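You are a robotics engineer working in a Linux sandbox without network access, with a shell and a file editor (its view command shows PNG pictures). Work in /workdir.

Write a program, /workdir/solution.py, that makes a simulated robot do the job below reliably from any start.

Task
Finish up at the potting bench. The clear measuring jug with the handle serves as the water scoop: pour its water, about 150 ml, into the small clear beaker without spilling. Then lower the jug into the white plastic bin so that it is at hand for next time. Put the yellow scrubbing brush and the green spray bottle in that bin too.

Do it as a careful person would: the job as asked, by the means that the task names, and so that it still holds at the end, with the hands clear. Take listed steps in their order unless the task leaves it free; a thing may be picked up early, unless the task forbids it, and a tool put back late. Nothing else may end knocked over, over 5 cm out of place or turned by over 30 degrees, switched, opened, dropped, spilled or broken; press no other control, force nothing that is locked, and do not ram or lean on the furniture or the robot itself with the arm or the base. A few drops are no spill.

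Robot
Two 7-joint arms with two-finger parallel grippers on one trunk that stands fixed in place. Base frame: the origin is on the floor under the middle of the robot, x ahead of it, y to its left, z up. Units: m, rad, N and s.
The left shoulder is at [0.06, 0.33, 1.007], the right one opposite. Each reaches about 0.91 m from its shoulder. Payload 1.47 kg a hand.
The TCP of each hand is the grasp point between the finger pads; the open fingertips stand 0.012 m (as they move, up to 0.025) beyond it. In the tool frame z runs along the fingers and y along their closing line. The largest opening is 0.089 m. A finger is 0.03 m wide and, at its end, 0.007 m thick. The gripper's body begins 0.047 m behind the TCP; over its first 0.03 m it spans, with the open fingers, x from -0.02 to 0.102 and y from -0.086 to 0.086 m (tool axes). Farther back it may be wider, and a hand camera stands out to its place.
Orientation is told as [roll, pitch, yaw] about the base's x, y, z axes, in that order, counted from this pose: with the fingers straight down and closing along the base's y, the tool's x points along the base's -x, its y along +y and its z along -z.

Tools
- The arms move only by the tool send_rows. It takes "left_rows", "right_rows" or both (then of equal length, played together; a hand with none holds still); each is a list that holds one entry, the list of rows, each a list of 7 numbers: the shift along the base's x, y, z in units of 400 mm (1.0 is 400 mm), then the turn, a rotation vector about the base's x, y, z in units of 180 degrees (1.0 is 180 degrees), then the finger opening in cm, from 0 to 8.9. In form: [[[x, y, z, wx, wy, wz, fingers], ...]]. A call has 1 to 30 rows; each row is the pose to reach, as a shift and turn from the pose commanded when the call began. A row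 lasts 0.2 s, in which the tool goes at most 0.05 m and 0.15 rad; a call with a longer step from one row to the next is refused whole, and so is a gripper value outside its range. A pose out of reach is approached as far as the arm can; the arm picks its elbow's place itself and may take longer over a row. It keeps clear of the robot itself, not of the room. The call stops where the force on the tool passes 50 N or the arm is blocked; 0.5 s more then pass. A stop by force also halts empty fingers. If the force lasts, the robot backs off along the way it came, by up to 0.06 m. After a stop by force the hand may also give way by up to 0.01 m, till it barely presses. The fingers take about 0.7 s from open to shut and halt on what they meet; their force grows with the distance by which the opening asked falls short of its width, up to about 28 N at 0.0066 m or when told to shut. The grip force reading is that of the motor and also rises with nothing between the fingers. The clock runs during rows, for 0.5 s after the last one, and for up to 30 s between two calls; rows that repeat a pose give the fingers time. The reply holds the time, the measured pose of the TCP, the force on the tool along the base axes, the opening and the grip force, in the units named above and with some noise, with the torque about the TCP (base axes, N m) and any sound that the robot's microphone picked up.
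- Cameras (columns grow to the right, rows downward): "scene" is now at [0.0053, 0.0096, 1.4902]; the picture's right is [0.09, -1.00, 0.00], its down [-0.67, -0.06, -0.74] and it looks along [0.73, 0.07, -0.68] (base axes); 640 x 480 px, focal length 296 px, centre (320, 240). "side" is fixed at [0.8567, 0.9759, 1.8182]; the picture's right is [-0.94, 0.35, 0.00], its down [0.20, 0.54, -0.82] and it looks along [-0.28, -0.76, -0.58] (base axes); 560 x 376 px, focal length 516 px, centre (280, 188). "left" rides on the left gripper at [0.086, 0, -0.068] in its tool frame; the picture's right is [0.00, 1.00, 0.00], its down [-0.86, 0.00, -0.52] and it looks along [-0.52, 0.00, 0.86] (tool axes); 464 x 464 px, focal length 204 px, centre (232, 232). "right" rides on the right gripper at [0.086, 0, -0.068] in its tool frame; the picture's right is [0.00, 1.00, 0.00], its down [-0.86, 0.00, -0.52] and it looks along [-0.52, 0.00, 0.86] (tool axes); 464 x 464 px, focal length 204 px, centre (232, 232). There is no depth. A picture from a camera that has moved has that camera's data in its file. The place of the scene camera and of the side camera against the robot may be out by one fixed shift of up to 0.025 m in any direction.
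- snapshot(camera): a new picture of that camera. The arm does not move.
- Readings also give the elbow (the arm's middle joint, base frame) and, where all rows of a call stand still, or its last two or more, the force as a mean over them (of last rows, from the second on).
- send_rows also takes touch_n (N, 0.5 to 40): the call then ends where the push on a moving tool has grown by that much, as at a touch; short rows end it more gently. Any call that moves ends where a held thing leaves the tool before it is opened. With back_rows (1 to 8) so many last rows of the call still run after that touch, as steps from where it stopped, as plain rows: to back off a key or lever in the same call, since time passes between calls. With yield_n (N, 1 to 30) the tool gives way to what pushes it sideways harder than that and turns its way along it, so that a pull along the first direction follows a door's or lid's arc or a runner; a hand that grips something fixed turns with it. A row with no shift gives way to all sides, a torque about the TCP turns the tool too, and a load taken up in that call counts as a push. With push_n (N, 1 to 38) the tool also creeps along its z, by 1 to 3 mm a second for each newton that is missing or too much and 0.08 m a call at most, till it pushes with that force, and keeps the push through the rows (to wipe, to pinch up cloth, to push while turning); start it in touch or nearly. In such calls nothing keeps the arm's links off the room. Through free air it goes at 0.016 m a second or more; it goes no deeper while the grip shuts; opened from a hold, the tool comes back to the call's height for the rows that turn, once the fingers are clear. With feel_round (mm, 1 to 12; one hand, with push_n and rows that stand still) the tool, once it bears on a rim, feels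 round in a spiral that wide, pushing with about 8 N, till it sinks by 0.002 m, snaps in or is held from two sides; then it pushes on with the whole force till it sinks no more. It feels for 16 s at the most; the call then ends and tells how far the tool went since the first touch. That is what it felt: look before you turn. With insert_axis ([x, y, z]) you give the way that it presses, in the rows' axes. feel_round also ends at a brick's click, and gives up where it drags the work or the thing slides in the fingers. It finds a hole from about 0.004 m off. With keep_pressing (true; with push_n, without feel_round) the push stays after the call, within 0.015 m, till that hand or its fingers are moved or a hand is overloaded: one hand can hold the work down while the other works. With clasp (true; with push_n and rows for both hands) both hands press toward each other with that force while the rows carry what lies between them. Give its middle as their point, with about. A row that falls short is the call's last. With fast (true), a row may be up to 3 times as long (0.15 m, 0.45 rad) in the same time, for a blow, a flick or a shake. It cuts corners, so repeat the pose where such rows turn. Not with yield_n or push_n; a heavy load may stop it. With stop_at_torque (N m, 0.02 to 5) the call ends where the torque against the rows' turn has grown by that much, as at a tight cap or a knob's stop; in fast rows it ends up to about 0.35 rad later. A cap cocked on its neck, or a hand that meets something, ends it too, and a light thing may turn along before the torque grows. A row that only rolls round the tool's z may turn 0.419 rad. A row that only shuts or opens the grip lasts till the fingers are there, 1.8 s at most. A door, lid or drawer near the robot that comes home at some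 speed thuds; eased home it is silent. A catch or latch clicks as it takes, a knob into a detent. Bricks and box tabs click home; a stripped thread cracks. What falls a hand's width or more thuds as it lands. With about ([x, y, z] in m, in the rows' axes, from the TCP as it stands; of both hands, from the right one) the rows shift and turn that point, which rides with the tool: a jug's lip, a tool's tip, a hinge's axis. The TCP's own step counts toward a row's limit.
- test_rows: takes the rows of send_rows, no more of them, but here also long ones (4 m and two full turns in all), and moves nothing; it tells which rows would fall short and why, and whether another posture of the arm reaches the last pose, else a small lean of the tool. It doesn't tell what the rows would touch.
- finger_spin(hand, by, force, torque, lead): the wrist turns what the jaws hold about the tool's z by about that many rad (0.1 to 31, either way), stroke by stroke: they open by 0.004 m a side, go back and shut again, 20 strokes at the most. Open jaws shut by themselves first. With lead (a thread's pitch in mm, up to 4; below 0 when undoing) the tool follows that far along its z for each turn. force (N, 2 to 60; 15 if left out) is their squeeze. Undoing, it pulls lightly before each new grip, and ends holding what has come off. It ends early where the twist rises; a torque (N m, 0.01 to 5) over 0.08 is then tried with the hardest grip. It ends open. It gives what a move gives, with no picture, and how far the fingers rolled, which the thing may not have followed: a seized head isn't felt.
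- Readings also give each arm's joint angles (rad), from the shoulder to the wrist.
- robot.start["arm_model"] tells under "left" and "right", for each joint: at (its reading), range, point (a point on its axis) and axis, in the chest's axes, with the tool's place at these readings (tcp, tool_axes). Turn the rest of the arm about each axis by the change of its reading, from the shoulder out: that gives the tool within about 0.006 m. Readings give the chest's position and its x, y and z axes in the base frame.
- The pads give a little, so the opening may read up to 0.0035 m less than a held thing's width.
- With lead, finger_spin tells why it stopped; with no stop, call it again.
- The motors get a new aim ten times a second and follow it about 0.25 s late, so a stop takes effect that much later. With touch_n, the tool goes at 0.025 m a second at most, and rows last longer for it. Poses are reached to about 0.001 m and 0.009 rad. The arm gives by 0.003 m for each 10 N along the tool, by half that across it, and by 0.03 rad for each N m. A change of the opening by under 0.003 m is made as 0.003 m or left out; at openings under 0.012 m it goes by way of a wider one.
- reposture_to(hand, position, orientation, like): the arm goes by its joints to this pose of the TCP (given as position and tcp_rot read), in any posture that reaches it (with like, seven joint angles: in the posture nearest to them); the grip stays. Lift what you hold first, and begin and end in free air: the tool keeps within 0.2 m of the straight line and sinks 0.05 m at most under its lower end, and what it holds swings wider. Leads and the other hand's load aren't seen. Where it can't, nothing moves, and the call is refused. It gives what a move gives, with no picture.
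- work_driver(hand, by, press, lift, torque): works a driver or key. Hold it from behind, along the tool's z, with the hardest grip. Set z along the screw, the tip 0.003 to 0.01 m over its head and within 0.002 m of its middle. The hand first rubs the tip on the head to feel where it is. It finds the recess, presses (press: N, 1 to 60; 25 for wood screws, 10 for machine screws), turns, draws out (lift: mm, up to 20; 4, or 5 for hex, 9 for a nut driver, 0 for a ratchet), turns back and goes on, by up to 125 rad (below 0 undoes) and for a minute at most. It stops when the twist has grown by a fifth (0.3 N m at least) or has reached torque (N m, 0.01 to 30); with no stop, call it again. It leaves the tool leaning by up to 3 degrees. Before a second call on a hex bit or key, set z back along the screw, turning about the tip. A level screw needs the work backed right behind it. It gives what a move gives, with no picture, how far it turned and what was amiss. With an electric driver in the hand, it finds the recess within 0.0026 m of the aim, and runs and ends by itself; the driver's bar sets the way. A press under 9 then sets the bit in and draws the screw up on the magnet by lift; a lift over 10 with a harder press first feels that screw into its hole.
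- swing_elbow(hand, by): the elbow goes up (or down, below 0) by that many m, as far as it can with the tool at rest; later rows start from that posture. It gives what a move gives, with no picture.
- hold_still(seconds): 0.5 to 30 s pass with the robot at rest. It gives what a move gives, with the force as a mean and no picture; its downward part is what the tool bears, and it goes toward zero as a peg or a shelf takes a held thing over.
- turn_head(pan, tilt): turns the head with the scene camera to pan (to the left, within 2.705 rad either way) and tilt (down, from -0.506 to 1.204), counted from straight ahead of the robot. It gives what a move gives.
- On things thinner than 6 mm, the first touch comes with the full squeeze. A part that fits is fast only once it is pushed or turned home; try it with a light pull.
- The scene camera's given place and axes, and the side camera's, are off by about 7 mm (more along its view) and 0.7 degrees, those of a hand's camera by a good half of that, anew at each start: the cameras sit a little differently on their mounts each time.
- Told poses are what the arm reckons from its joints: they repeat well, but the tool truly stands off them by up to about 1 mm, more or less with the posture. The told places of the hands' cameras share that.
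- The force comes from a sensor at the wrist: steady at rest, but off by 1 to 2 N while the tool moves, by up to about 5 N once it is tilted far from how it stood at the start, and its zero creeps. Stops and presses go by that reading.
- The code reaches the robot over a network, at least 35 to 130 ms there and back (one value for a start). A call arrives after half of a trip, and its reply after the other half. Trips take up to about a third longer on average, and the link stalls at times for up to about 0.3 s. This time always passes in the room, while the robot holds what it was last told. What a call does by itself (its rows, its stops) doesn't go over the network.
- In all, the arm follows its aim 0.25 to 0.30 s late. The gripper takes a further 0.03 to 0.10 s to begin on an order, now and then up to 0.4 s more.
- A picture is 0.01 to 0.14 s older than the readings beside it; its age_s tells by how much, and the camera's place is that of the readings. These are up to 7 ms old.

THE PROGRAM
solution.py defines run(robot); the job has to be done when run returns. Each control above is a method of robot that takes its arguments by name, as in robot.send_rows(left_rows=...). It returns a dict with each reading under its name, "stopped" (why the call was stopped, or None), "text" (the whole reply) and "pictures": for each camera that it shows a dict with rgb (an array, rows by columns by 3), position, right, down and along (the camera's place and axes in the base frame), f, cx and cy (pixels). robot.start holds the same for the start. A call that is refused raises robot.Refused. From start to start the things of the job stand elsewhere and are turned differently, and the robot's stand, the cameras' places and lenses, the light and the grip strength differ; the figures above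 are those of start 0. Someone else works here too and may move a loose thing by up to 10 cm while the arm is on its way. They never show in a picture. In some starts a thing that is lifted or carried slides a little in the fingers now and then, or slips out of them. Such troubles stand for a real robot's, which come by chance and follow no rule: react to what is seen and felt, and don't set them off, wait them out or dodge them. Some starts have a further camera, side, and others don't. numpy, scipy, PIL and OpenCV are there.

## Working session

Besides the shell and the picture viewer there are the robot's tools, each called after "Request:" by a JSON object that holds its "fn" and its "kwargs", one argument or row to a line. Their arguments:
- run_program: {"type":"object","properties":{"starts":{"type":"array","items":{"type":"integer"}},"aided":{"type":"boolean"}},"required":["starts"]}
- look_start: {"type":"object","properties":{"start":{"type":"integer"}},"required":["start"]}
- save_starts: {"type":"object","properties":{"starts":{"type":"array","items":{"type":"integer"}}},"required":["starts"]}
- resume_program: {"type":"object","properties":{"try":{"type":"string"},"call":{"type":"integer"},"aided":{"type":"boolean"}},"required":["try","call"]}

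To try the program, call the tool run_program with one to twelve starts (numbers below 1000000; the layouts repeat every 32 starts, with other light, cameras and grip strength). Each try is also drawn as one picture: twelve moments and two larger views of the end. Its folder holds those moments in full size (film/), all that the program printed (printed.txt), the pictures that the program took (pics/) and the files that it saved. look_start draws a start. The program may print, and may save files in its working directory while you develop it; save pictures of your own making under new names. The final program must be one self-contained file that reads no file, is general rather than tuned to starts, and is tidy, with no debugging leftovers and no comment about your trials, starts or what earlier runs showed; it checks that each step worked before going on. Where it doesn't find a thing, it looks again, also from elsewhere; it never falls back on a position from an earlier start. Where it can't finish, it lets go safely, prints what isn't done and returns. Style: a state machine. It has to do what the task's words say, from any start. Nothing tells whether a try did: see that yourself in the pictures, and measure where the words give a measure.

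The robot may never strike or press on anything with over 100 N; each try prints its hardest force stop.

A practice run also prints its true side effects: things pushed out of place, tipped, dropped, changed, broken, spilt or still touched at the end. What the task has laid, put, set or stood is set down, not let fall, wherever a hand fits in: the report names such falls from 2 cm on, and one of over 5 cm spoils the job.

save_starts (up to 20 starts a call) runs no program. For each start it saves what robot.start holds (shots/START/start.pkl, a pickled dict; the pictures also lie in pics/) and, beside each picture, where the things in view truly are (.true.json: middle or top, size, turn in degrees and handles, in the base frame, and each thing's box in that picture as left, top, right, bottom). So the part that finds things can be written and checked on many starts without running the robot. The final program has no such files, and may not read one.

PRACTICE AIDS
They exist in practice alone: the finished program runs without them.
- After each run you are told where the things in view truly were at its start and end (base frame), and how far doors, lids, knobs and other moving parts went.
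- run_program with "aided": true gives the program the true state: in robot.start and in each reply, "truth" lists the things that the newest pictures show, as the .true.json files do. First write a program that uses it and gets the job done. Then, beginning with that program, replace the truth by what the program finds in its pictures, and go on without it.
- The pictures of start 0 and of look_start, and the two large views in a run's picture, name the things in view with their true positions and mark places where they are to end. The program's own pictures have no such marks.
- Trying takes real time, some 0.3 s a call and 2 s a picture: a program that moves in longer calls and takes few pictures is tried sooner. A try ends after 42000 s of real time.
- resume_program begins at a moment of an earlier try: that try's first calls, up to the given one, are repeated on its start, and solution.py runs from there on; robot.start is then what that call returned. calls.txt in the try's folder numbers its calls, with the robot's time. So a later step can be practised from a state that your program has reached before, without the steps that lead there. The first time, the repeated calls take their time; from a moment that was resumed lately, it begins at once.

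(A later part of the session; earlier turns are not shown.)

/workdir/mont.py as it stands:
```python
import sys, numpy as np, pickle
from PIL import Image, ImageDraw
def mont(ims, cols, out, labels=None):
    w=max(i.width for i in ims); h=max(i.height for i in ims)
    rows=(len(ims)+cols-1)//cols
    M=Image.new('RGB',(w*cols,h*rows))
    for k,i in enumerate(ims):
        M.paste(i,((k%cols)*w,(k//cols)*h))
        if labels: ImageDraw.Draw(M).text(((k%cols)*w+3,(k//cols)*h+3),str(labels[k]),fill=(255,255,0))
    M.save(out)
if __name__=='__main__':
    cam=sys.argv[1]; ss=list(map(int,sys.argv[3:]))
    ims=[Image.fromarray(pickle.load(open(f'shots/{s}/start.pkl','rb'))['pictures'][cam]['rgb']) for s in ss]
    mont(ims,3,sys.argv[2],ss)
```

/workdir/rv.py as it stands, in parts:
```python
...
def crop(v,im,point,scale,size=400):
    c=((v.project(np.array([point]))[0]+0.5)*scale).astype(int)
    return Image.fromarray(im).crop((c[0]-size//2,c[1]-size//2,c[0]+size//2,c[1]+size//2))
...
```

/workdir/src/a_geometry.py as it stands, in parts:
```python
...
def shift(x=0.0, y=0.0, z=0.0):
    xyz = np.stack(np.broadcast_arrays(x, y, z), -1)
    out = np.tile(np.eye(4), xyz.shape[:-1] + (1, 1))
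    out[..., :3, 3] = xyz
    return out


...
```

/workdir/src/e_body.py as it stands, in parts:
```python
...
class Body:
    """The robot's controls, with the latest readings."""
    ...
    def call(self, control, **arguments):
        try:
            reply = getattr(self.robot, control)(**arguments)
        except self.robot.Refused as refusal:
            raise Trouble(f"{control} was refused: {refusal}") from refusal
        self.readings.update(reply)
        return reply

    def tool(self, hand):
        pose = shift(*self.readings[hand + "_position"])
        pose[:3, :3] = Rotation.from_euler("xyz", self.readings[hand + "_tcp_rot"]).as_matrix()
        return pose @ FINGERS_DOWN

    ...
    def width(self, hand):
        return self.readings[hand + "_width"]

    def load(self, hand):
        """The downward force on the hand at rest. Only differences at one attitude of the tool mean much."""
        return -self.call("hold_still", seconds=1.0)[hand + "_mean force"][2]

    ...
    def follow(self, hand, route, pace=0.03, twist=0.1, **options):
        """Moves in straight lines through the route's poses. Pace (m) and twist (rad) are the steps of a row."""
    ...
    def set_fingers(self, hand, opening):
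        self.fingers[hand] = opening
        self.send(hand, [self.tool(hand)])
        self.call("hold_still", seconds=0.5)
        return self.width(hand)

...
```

View /workdir/runs/033_start3297/film.png

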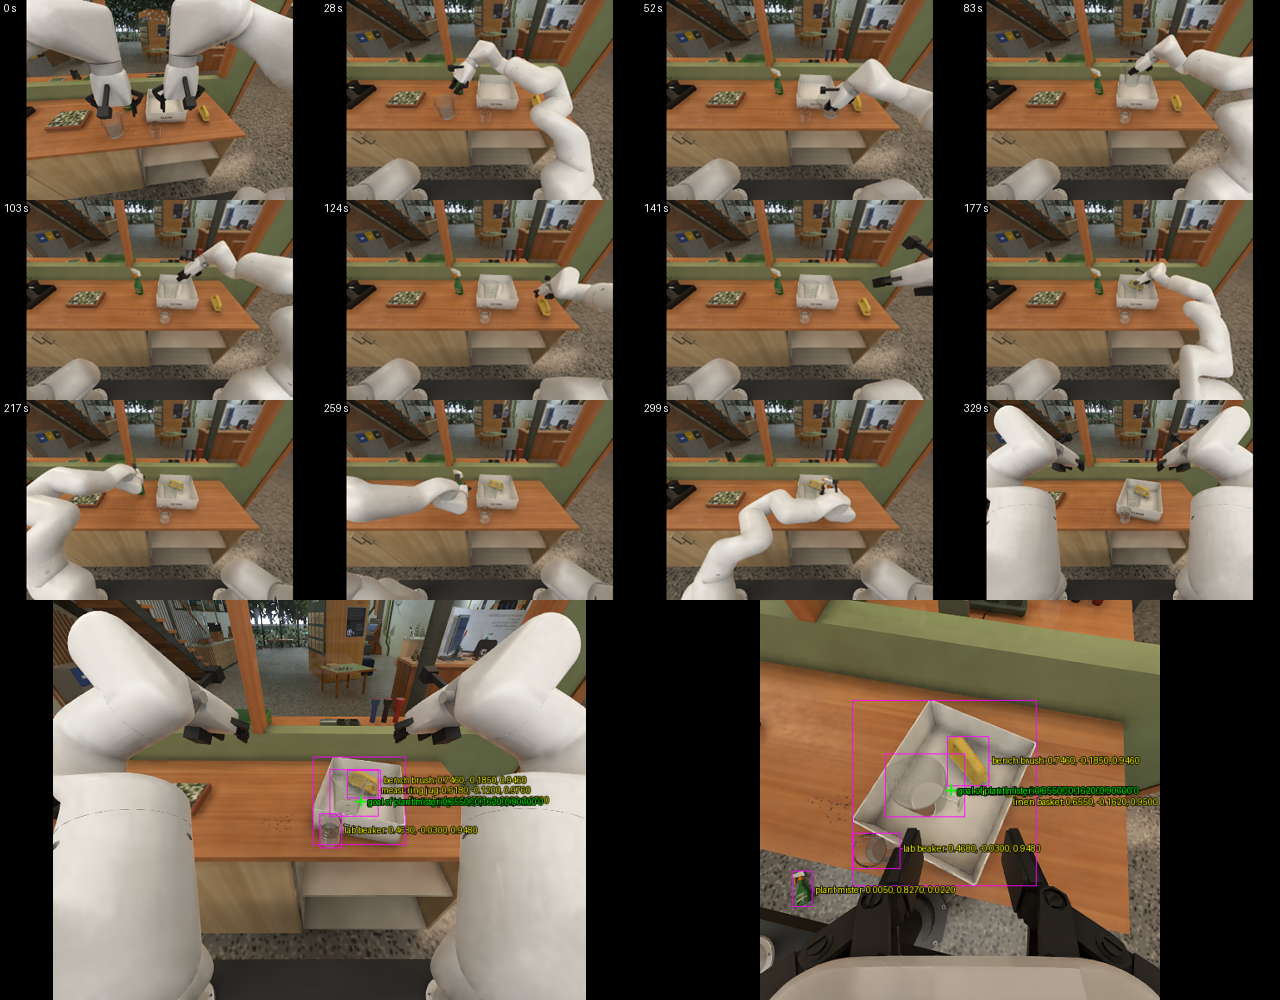

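View /workdir/runs/033_start3306/film.png

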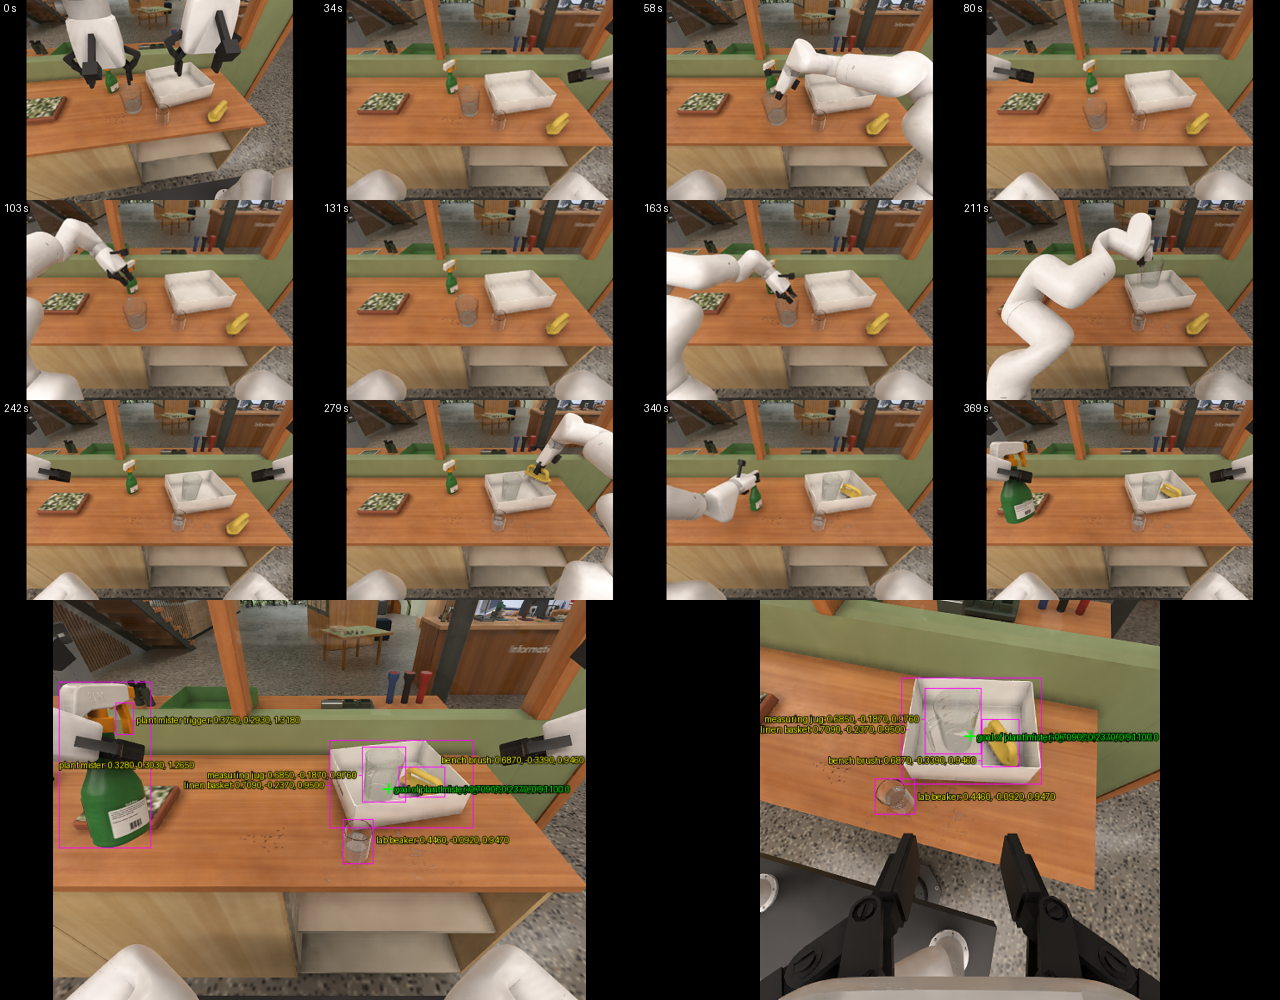

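```bash
cd /workdir; for d in 033_start3297 033_start3306; do echo == $d; tail -n 100 runs/$d/calls.txt | tr '\n' ';' | sed 's/ s / /g'; echo; ls runs/$d/pics | grep png | tail -n 45 | tr '\n' ' '; echo; ls runs/$d/film; done; cat runs/033_start3306/pics/$(ls runs/033_start3306/pics | grep json | tail -1)
```

```text
== 033_start3297
90 158.9 snapshot;91 164.6 send_rows;92 164.6 snapshot;93 165.0 snapshot;94 165.1 snapshot;95 171.0 send_rows;96 172.5 hold_still;97 177.3 send_rows;98 178.1 send_rows;99 179.6 hold_still;100 181.2 send_rows;101 182.3 hold_still;102 184.7 send_rows;103 184.8 snapshot;104 187.1 reposture_to;105 189.9 send_rows;106 192.7 send_rows;107 192.8 snapshot;108 192.8 snapshot;109 192.9 snapshot;110 198.2 reposture_to;111 200.2 send_rows;112 201.2 hold_still;113 205.6 reposture_to;114 205.6 snapshot;115 207.4 send_rows;116 207.4 snapshot;117 211.2 send_rows;118 212.7 hold_still;119 213.9 send_rows;120 215.0 hold_still;121 215.0 snapshot;122 216.6 send_rows;123 218.2 hold_still;124 218.2 snapshot;125 220.5 send_rows;126 222.1 hold_still;127 224.9 send_rows;128 225.7 send_rows;129 227.2 hold_still;130 228.9 send_rows;131 229.9 hold_still;132 231.7 send_rows;133 234.1 send_rows;134 234.2 snapshot;135 239.5 reposture_to;136 241.5 send_rows;137 244.3 send_rows;138 244.4 snapshot;139 244.4 snapshot;140 244.5 snapshot;141 252.5 reposture_to;142 253.3 send_rows;143 254.3 hold_still;144 258.6 reposture_to;145 258.7 snapshot;146 260.5 send_rows;147 260.6 snapshot;148 264.3 send_rows;149 265.9 hold_still;150 267.1 send_rows;151 268.1 hold_still;152 268.1 snapshot;153 269.7 send_rows;154 271.3 hold_still;155 271.3 snapshot;156 274.4 send_rows;157 274.4 snapshot;158 280.0 send_rows;159 280.1 snapshot;160 280.6 snapshot;161 280.7 snapshot;162 282.8 send_rows;163 282.9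 snapshot;164 283.4 snapshot;165 283.4 snapshot;166 288.6 send_rows;167 290.1 hold_still;168 295.0 send_rows;169 295.8 send_rows;170 297.3 hold_still;171 298.8 send_rows;172 299.8 hold_still;173 301.6 send_rows;174 304.0 send_rows;175 304.1 snapshot;176 306.9 send_rows;177 311.3 reposture_to;178 313.5 send_rows;179 315.5 send_rows;180 315.6 snapshot;181 315.6 snapshot;182 315.7 snapshot;183 320.9 reposture_to;184 322.7 reposture_to;185 325.5 send_rows;186 328.9 send_rows;187 329.0 snapshot;188 329.0 snapshot;189 329.1 snapshot;
071_right.png 072_scene.png 078_right.png 080_right.png 089_left.png 090_right.png 091_scene.png 097_right.png 099_right.png 105_right.png 108_right.png 111_right.png 113_right.png 114_left.png 115_scene.png 125_right.png 130_left.png 131_right.png 132_scene.png 138_left.png 140_left.png 145_left.png 149_left.png 160_left.png 165_left.png 166_right.png 167_scene.png 173_left.png 175_left.png 180_left.png 183_left.png 186_left.png 188_left.png 189_right.png 190_scene.png 192_left.png 193_right.png 194_scene.png 205_left.png 211_left.png 212_right.png 213_scene.png 218_left.png 219_right.png 220_scene.png 
00_0s.png
01_28s.png
02_52s.png
03_83s.png
04_103s.png
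05_124s.png
06_141s.png
07_177s.png
08_217s.png
09_259s.png
10_299s.png
11_329s.png
== 033_start3306
93 198.1 send_rows;94 199.8 hold_still;95 199.9 snapshot;96 202.5 send_rows;97 202.6 snapshot;98 210.7 send_rows;99 210.8 snapshot;100 211.3 snapshot;101 211.5 snapshot;102 217.2 send_rows;103 218.8 hold_still;104 223.3 send_rows;105 224.2 send_rows;106 225.9 hold_still;107 227.6 send_rows;108 228.7 hold_still;109 231.3 send_rows;110 231.4 snapshot;111 234.8 reposture_to;112 236.2 reposture_to;113 238.4 send_rows;114 241.3 send_rows;115 241.4 snapshot;116 241.6 snapshot;117 241.8 snapshot;118 248.2 reposture_to;119 250.1 send_rows;120 251.3 hold_still;121 254.3 reposture_to;122 254.4 snapshot;123 256.2 send_rows;124 256.3 snapshot;125 260.1 send_rows;126 261.7 hold_still;127 263.6 send_rows;128 264.7 hold_still;129 264.9 snapshot;130 266.5 send_rows;131 268.1 hold_still;132 268.3 snapshot;133 271.5 send_rows;134 271.6 snapshot;135 278.0 send_rows;136 278.2 snapshot;137 278.6 snapshot;138 278.8 snapshot;139 284.1 send_rows;140 285.8 hold_still;141 290.7 send_rows;142 291.6 send_rows;143 293.2 hold_still;144 294.7 send_rows;145 295.8 hold_still;146 298.3 send_rows;147 298.5 snapshot;148 300.5 reposture_to;149 302.6 send_rows;150 305.6 send_rows;151 305.8 snapshot;152 305.9 snapshot;153 306.1 snapshot;154 310.5 reposture_to;155 311.7 send_rows;156 312.8 hold_still;157 316.4 reposture_to;158 316.6 snapshot;159 318.6 send_rows;160 318.7 snapshot;161 322.7 send_rows;162 324.3 hold_still;163 325.4 send_rows;164 326.6 hold_still;165 326.8 snapshot;166 328.4 send_rows;167 330.1 hold_still;168 330.2 snapshot;169 333.1 send_rows;170 333.3 snapshot;171 335.0 send_rows;172 336.9 send_rows;173 338.5 hold_still;174 339.9 send_rows;175 340.8 send_rows;176 342.4 hold_still;177 343.8 send_rows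;178 344.7 send_rows;179 346.3 hold_still;180 348.5 send_rows;181 349.6 hold_still;182 353.4 send_rows;183 355.0 hold_still;184 355.9 send_rows;185 357.1 hold_still;186 359.6 send_rows;187 363.8 reposture_to;188 365.9 send_rows;189 368.0 send_rows;190 368.1 snapshot;191 368.3 snapshot;192 368.5 snapshot;
049_right.png 050_scene.png 057_left.png 059_left.png 065_left.png 069_left.png 080_left.png 081_right.png 082_scene.png 088_left.png 090_left.png 096_left.png 099_left.png 103_left.png 105_left.png 107_left.png 113_left.png 116_left.png 118_left.png 119_right.png 120_scene.png 130_left.png 136_left.png 137_right.png 138_scene.png 143_right.png 146_right.png 151_right.png 154_right.png 157_right.png 159_right.png 160_left.png 161_scene.png 171_right.png 175_left.png 176_right.png 177_scene.png 182_left.png 184_left.png 190_left.png 193_left.png 195_left.png 217_left.png 218_right.png 219_scene.png 
00_0s.png
01_34s.png
02_58s.png
03_80s.png
04_103s.png
05_131s.png
06_163s.png
07_211s.png
08_242s.png
09_279s.png
10_340s.png
11_369s.png
{"position": [0.0071, 0.0002, 1.4926], "right": [0.0013, -1.0, 0.0001], "down": [-0.6593, -0.0009, -0.7519], "along": [0.7519, 0.0009, -0.6593], "f": 318.7, "cx": 320.0, "cy": 240.0, "age_s": 0.046}
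```

```bash
cd /workdir && python3 - <<'EOF'
import json
from PIL import Image
from mont import mont
import numpy as np
def m(d,names,out):
    ims=[Image.open(f'runs/{d}/pics/{n}.png').convert('RGB').resize((400,400) if 'scene' not in n else (400,300)) for n in names]
    ims=[im if im.size==(400,400) else Image.open(f'runs/{d}/pics/{n}.png').convert('RGB').crop((120,40,520,440)) for im,n in zip(ims,names)]
    mont(ims,4,out,names)
    for n in names:
        j=json.load(open(f'runs/{d}/pics/{n}.json')); print(d[-4:],n,j['position'],j['along'],j['right'])
m('033_start3297',['145_left','149_left','160_left','175_left','180_left','183_left','186_left','188_left','190_scene','192_left','193_right','194_scene','205_left','211_left','212_right','213_scene'],'v/a.png')
m('033_start3306',['182_left','184_left','190_left','193_left','195_left','217_left','218_right','219_scene'],'v/b.png')
EOF
```

```text
3297 145_left [0.7172, 0.1784, 1.1523] [0.7202, 0.1177, -0.6838] [0.1619, -0.9868, 0.0008]
3297 149_left [0.7177, 0.1778, 1.1775] [0.72, 0.1188, -0.6837] [0.1621, -0.9868, -0.0008]
3297 160_left [0.574, 0.1453, 1.1794] [0.7165, 0.121, -0.687] [0.1717, -0.9852, 0.0056]
3297 175_left [0.6432, 0.1455, 1.1652] [0.7143, 0.1368, -0.6864] [0.1891, -0.982, 0.001]
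3297 180_left [0.6975, 0.1561, 1.1527] [0.7145, 0.1372, -0.6861] [0.1882, -0.9821, -0.0004]
3297 183_left [0.6973, 0.1566, 1.1771] [0.7172, 0.1371, -0.6833] [0.1877, -0.9822, 0.0001]
3297 186_left [0.5772, 0.1569, 1.1978] [0.7167, 0.1366, -0.6839] [0.1873, -0.9823, 0.0001]
3297 188_left [0.5637, -0.1882, 1.3369] [0.7168, 0.1362, -0.6837] [0.1853, -0.9827, -0.0017]
3297 190_scene [0.0073, -0.0001, 1.4927] [0.7523, -0.0007, -0.6588] [-0.0009, -1.0, 0.0]
3297 192_left [0.5453, -0.1996, 1.3003] [0.8209, 0.1256, -0.557] [0.1658, -0.9859, 0.022]
3297 193_right [0.3003, -0.5788, 1.3907] [0.2944, 0.1832, -0.938] [0.521, -0.8535, -0.0032]
3297 194_scene [0.0073, -0.0001, 1.4927] [0.7523, -0.0007, -0.6588] [-0.0009, -1.0, 0.0]
3297 205_left [0.4398, -0.2216, 1.183] [0.7159, 0.13, -0.6859] [0.1838, -0.9829, 0.0055]
3297 211_left [0.3359, 0.2991, 1.3996] [0.2906, -0.0798, -0.9535] [-0.2498, -0.9683, 0.0049]
3297 212_right [0.336, -0.2968, 1.3997] [0.2915, 0.0739, -0.9537] [0.2486, -0.9686, 0.0008]
3297 213_scene [0.0071, -0.0001, 1.4927] [0.7524, -0.0006, -0.6587] [-0.0009, -1.0, -0.0001]
3306 182_left [0.5802, 0.2506, 1.1796] [0.7003, -0.2065, -0.6834] [-0.2834, -0.959, -0.0007]
3306 184_left [0.6514, 0.2258, 1.1651] [0.7035, -0.1899, -0.6849] [-0.2608, -0.9654, -0.0003]
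3306 190_left [0.7047, 0.2097, 1.1532] [0.7036, -0.1893, -0.6849] [-0.2609, -0.9653, -0.0013]
3306 193_left [0.7053, 0.2096, 1.1772] [0.7025, -0.1895, -0.6859] [-0.2606, -0.9655, -0.0002]
3306 195_left [0.5837, 0.2696, 1.2016] [0.7084, -0.1909, -0.6794] [-0.2594, -0.9658, 0.0011]
3306 217_left [0.3361, 0.2993, 1.3983] [0.2895, -0.0783, -0.954] [-0.2495, -0.9684, 0.0037]
3306 218_right [0.336, -0.2972, 1.4001] [0.2904, 0.0749, -0.954] [0.2474, -0.9689, -0.0007]
3306 219_scene [0.0071, 0.0002, 1.4926] [0.7519, 0.0009, -0.6593] [0.0013, -1.0, 0.0001]
```

View /workdir/v/a.png

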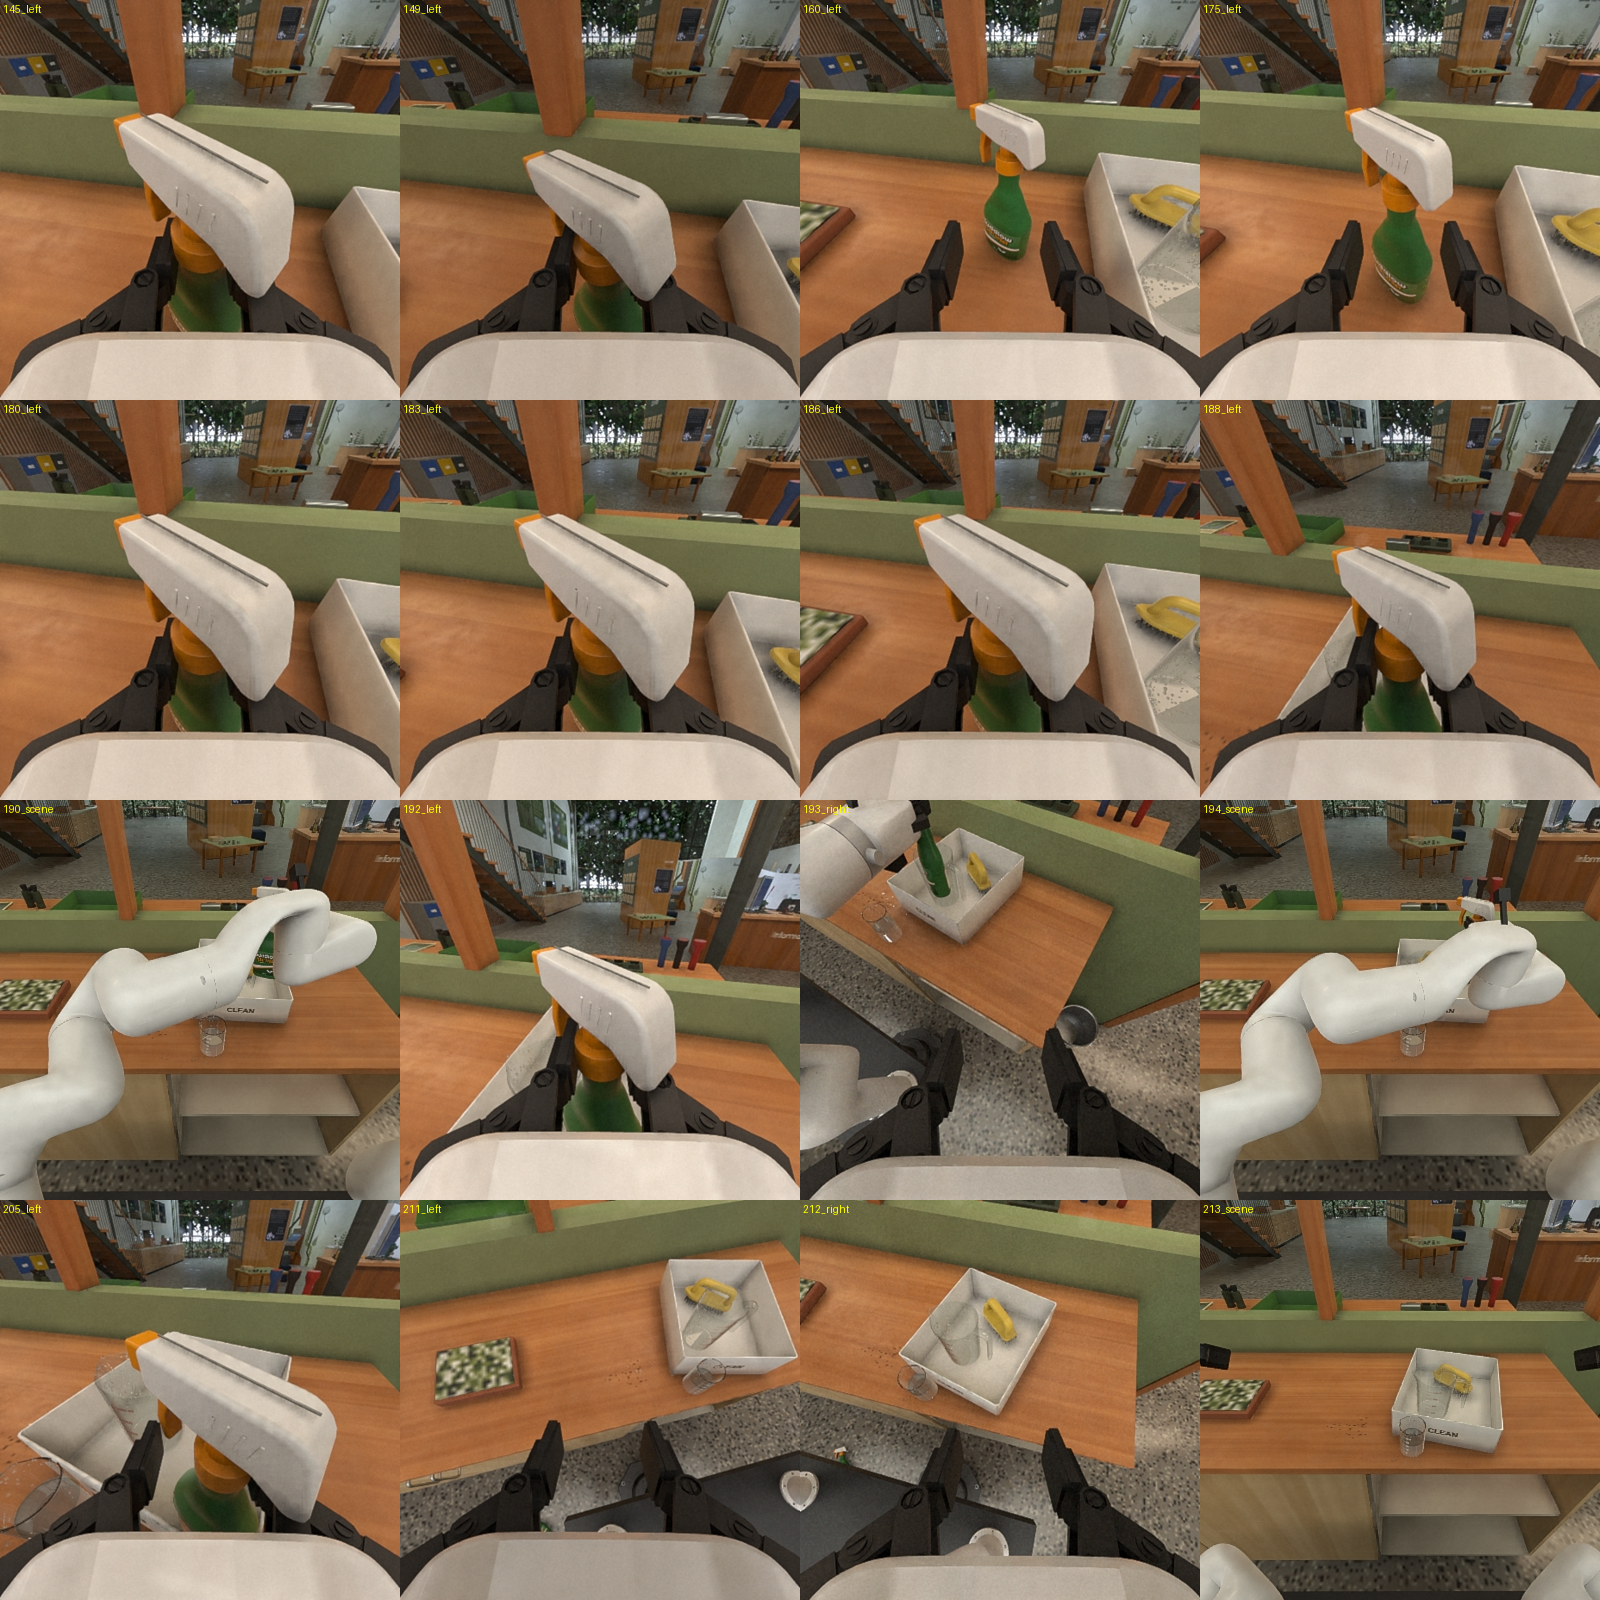

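View /workdir/v/b.png

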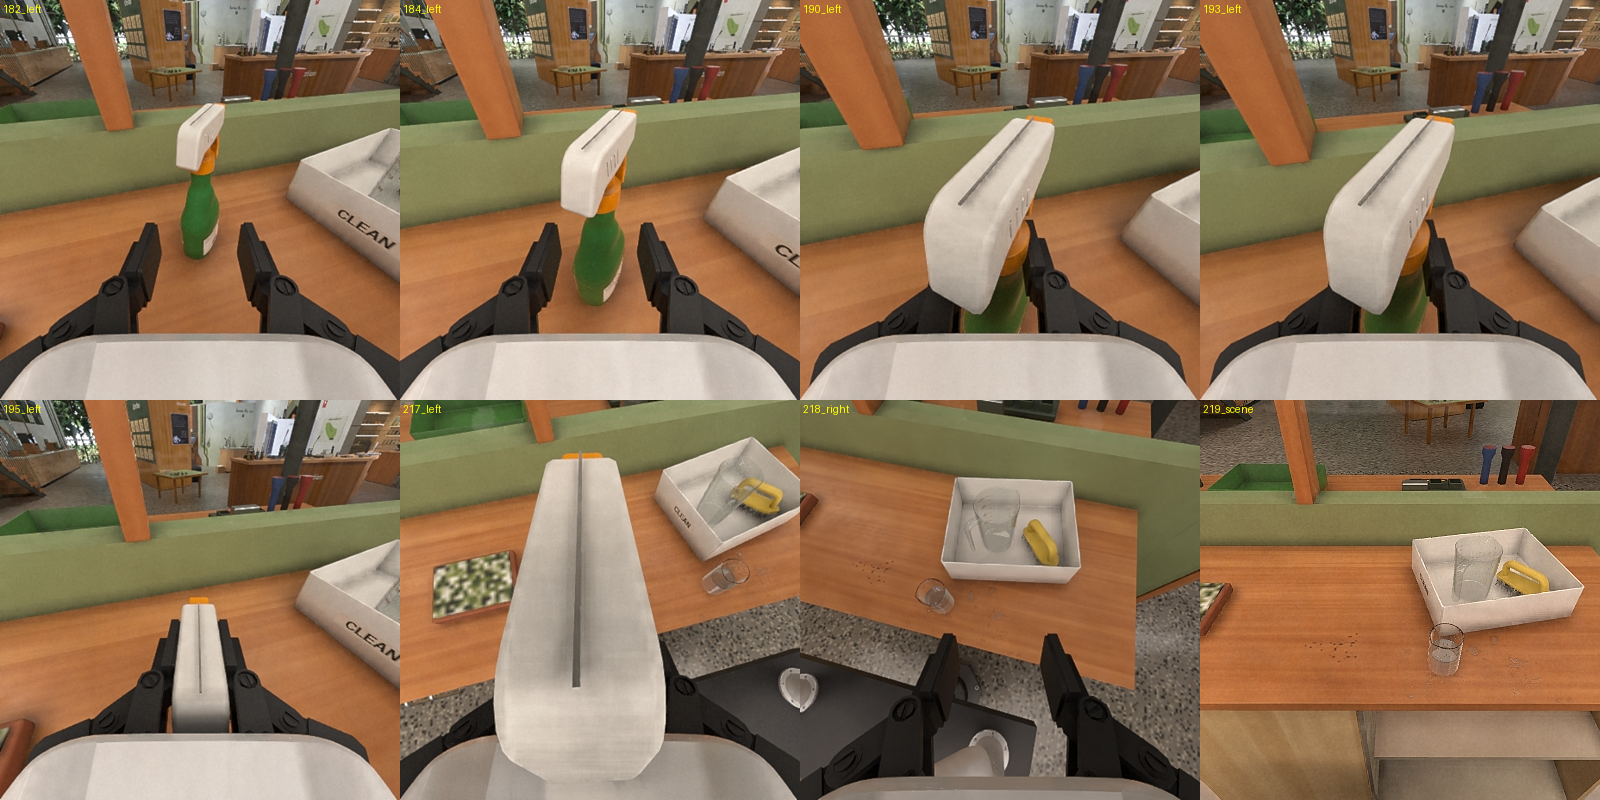

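```bash
cd /workdir && cp solution.py old/solution_v11_plain.py && mkdir -p old/src_v11 && cp src/*.py old/src_v11/ && cat src/z_resume.py src/z_drop.py; cat ld.py; python3 - <<'EOF'
import pickle,glob,numpy as np
# weight of the bottle, from recorded runs
for r in sorted(glob.glob('runs/03[01]_start*'))[:8]:
    calls=pickle.load(open(r+'/calls.pkl','rb'))
    f=[(c['reply'][c['errand']['hand']+'_mean force']) for c in calls if c['errand'] and c['errand']['name']=='bottle' and c['name']=='hold_still']
    print(r[-4:],[np.round(x,1).tolist() for x in f])
EOF
```

```text
_recorded = run
def run(robot):
    import pickle, glob
    d, at, name = open('/workdir/resume.txt').read().split(); d = '/workdir/runs/' + d
    hits = [pickle.load(open(d + '/calls.pkl', 'rb'))[int(at) - 1]]
    first, log = pickle.load(open(d + '/log.pkl', 'rb')); print('resumed', d)
    now = dict(robot.start)
    class R:
        start = first; Refused = robot.Refused
        def __getattr__(s, n): return getattr(robot, n)
    def begin(self):
        self.body.readings.update(now); self.body.call('hold_still', seconds=0.5)
        self.body.fingers = {hand: self.body.width(hand) for hand in HANDS}
        self.world = World(**hits[0]['world'])
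        for c, v in log[-1]['cams'].items(): vars(self.eyes.cameras[c]).update(v)
        self.times_emptied, self.water_out = 1, 1.5
        e = hits[0]['errand']
        self.stowed = set(STOW_ORDER[:STOW_ORDER.index(name)]); self.errands_begun[name] = 1
        self.world = self.world.without(name)
        if e:
            self.body.set_fingers(e['hand'], 0.056); self.draw_back(e['hand'], UP)
        return self.survey
    Job.begin = begin
    _recorded(R())


import inspect
DROP = {"jug", "brush", "bottle"}
_follow = Body.follow
def follow(self, hand, route, **k):
    frame = inspect.stack(0)[1]
    job = frame.frame.f_locals.get('self'); e = getattr(job, 'errand', None)
    if frame.function == 'bring' and e.name in DROP and not job.must_pour(e.name) and e.spot is None and len(route) == 4:
        DROP.discard(e.name)
        rng = np.random.default_rng(int(abs(self.joints(hand)).sum() * 1000))
        poses = self.rows_to(hand, route, 0.025, 0.1)
        _follow(self, hand, poses[:rng.integers(2, max(3, int(0.7 * len(poses))))])
        print('drop', e.name, np.round(self.tool(hand)[:3, 3], 2), self.readings['time_s'])
        self.set_fingers(hand, 0.089 if e.name == 'bottle' else e.grip.opening); self.set_fingers(hand, 0.0)
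        raise Trouble('let go for practice')
    return _follow(self, hand, route, **k)
Body.follow = follow
import pickle, cv2, numpy as np, glob
def load_log(d):
    st,log=pickle.load(open(d+'/log.pkl','rb'))
    for e in log:
        for p in e['pictures'].values(): p['rgb']=cv2.imdecode(p['rgb'],1)
        e['pic']=e['pictures'][e['camera']]
    return st,log
3212 [[-0.1, -0.1, -0.2], [0.0, 0.1, -0.1], [0.2, -0.5, -0.2], [0.0, 0.0, -5.2], [0.2, -0.1, -5.5], [-0.0, -0.4, -1.1], [0.2, -0.1, -0.1]]
3213 [[-0.8, -0.4, 0.5], [-2.4, -0.8, 0.9], [-2.1, -0.1, 3.8], [-2.3, -0.9, -4.4], [-1.4, -0.1, -4.4], [-1.1, -0.5, 0.2], [-1.4, -1.0, 1.2]]
3214 [[0.1, -0.1, -0.1], [0.2, -0.2, -0.1], [0.7, 0.4, 0.1], [0.2, -0.2, -5.5], [0.2, -0.3, -5.5], [0.5, -0.2, -0.6], [0.7, 0.4, -0.7], [0.3, 0.1, 0.0], [0.4, 0.8, -0.5], [0.6, 0.4, -0.1], [0.3, -0.3, -5.5], [0.4, -0.2, -5.3], [0.5, 0.4, 2.7], [0.7, 0.2, -0.3]]
3215 [[-0.1, 0.1, 0.0], [0.0, -0.3, -0.2], [-0.1, -0.0, -0.2], [-0.1, -0.2, -5.6], [0.4, -0.5, -5.6], [0.4, -0.6, -5.6], [0.6, -0.4, -0.8], [0.4, -0.6, -0.3], [0.0, 0.1, -0.1], [0.3, 0.4, -0.1], [0.8, 0.9, 0.8], [0.2, 0.3, -5.5], [0.2, 0.0, -5.5], [1.0, 0.4, -1.6], [-0.1, 0.8, 0.0]]
3217 [[-0.0, -0.1, -0.5], [0.1, -0.4, -0.6], [-0.4, -1.2, 2.0], [0.4, -0.4, -5.8], [0.4, -0.6, -5.5], [-0.1, -0.4, -1.6], [0.4, -0.5, -0.2]]
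3218 [[0.2, -0.0, 0.2], [0.4, -0.2, 0.3], [0.5, 1.1, 0.5], [0.6, -0.3, -5.2], [0.3, -0.4, -4.9], [-0.2, -0.5, -0.6], [0.2, -0.3, 0.4]]
3219 [[0.6, -0.0, 0.0], [0.9, 0.1, -0.1], [1.4, -0.4, 0.0], [0.7, 0.0, -5.6], [0.6, -0.5, -5.2], [1.1, -0.4, -1.1], [-0.5, -0.7, -0.4]]
3220 [[0.8, 0.9, -0.2], [1.6, -1.4, -2.8], [1.6, -2.0, -3.0], [1.4, -2.3, -8.6], [0.8, -3.2, -8.6], [1.0, -3.4, -4.7], [1.4, -2.9, -3.9]]
```

```bash
cd /workdir && cat > src/z_probe.py <<'EOF'


def run(robot):
    import pickle, json
    np.set_printoptions(precision=4, suppress=True, linewidth=200)
    body = Body.__new__(Body); body.robot = robot; body.readings = dict(robot.start)
    body.call("hold_still", seconds=0.5)
    body.fingers = {"left": 0.0, "right": 0.056}
    def tell(label, cams=("left", "right")):
        r = body.call("hold_still", seconds=0.6); T = body.tool("left"); t = None
        for c in cams:
            s = body.call("snapshot", camera=c)
            t = next((x for x in s.get("truth") or [] if x["name"] == "plant mister"), t)
        print(label, "tcp", T[:3, 3], "z", T[:3, 2], "w", body.width("left"), "F", r["left_mean force"], "M", r["left_moment"],
              {k: t[k] for k in t if k not in ("name", "box", "size")} if t else None)
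    exec(open("/workdir/probe_steps.py").read(), {**globals(), **locals()})
EOF
cat > probe_steps.py <<'EOF'
tell("borne")
body.set_fingers("left", 0.056); tell("open")
axes = np.array([[0.1838, -0.9829, 0.0055], [0, 0, 0], [0.7159, 0.13, -0.6859]]); axes[1] = np.cross(axes[2], axes[0])
local = np.array([[0, 1, 0], [-0.857, 0, -0.515], [-0.515, 0, 0.857]])
end = np.eye(4); end[:3, :3] = Rotation.from_matrix(axes.T @ local).as_matrix()
end[:3, 3] = np.array([0.4398, -0.2216, 1.183]) - end[:3, :3] @ (0.086, 0, -0.068)
via = end @ shift(z=0.13)
print("via", via[:3, 3], via[:3, 2])
body.follow("left", [via], pace=0.003, twist=0.03, touch_n=9); tell("via")
for d in (0.01, 0.02, 0.035, 0.05):
    body.follow("left", [via @ shift(z=-d)], pace=0.01); tell(f"back {d}")
EOF
cat src/a_geometry.py src/b_arm.py src/e_body.py src/z_probe.py > solution.py && python3 -m py_compile solution.py && echo ok
```

```text
ok
```

Request:
{"fn": "resume_program", "kwargs": {
  "try": "033_start3297",
  "call": 170,
  "aided": true
}}

```text
start 3297: the program ran to its end; ended at 317 s after 29 calls; force stops 0; side effects: none; picture: runs/034_start3297/film.png
truly, at the start (base frame, m): measuring jug middle [0.522, 0.221, 0.972], turned -42.0 degrees; lab beaker middle [0.47, -0.031, 0.947], turned -121.0 degrees; linen basket middle [0.751, -0.135, 0.95], turned -94.0 degrees; bench brush middle [0.607, -0.435, 0.942], turned -10.0 degrees; plant mister middle [0.775, 0.194, 1.012], turned -126.0 degrees
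truly, at the end (base frame, m): measuring jug middle [0.706, -0.102, 0.976], turned -91.0 degrees; lab beaker middle [0.47, -0.031, 0.947], turned -121.0 degrees; linen basket middle [0.751, -0.135, 0.95], turned -94.0 degrees; bench brush middle [0.843, -0.144, 0.946], turned 56.0 degrees; plant mister middle [0.609, -0.188, 1.017], turned -108.0 degrees; plant mister trigger middle [0.618, -0.158, 1.084], turned to -0.0 degrees (shut 0.0, open 20.0)
truly, parts that move: plant mister trigger turns from 0 (shut) to 20 (open) degrees: -0 at the start, -0 to -0 on the way, -0 at the end
borne tcp [ 0.6082 -0.1906  1.0732] z [ 0.9872  0.1521 -0.0477] w 0.0319 F [-0.14, -0.49, -0.82] M [0.02, -0.13, -0.02] {'centre': [0.613, -0.184, 1.017], 'yaw': -109.0, 'tilt': 3, 'foot_top_z': [0.902, 1.132]}
open tcp [ 0.6082 -0.1908  1.0731] z [ 0.9872  0.1521 -0.0481] w 0.0557 F [-0.02, -0.7, -0.51] M [0.0, -0.08, -0.02] {'centre': [0.611, -0.179, 1.018], 'yaw': -108.0, 'tilt': 5, 'foot_top_z': [0.901, 1.134]}
via [ 0.6121 -0.1901  1.0568] [ 0.9606  0.1784 -0.2132]
via tcp [ 0.6119 -0.1892  1.0556] z [ 0.9602  0.1829 -0.2112] w 0.0557 F [-0.35, -0.7, -0.73] M [-0.01, -0.09, 0.01] {'centre': [0.613, -0.18, 1.018], 'yaw': -108.0, 'tilt': 5, 'foot_top_z': [0.901, 1.134]}
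back 0.01 tcp [ 0.6027 -0.192   1.0589] z [ 0.9602  0.1829 -0.2112] w 0.0557 F [0.27, -0.88, -0.66] M [0.0, -0.08, 0.01] {'centre': [0.608, -0.182, 1.017], 'yaw': -108.0, 'tilt': 3, 'foot_top_z': [0.902, 1.133]}
back 0.02 tcp [ 0.5936 -0.1935  1.0608] z [ 0.9621  0.1704 -0.2128] w 0.0557 F [0.24, -0.9, -0.86] M [0.0, -0.1, 0.04] {'centre': [0.608, -0.185, 1.017], 'yaw': -108.0, 'tilt': 2, 'foot_top_z': [0.903, 1.131]}
back 0.035 tcp [ 0.5778 -0.1961  1.0646] z [ 0.9577  0.1856 -0.22  ] w 0.0557 F [0.15, -0.11, -0.67] M [0.0, -0.13, 0.01] {'centre': [0.609, -0.188, 1.017], 'yaw': -108.0, 'tilt': 0, 'foot_top_z': [0.904, 1.129]}
back 0.05 tcp [ 0.5644 -0.1988  1.0675] z [ 0.9614  0.1762 -0.2112] w 0.0557 F [0.12, -0.16, -0.64] M [0.01, -0.12, 0.04] {'centre': [0.609, -0.188, 1.017], 'yaw': -108.0, 'tilt': 0, 'foot_top_z': [0.904, 1.129]}
```

```bash
cd /workdir && ls runs/034_start3297/pics | grep png | tail -20 | tr '\n' ' ' && python3 - <<'EOF'
import glob
from PIL import Image
from mont import mont
fs=sorted(glob.glob('runs/034_start3297/pics/*_left.png'))[-7:]
ims=[Image.open('runs/033_start3297/pics/192_left.png').convert('RGB')]+[Image.open(f).convert('RGB') for f in fs]
mont(ims,4,'v/a.png',['033 192']+[f[-12:] for f in fs])
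EOF
```

```text
205_left.png 206_right.png 210_left.png 211_right.png 215_left.png 216_right.png 219_left.png 220_right.png 223_left.png 224_right.png 227_left.png 228_right.png 231_left.png 232_right.png 
```

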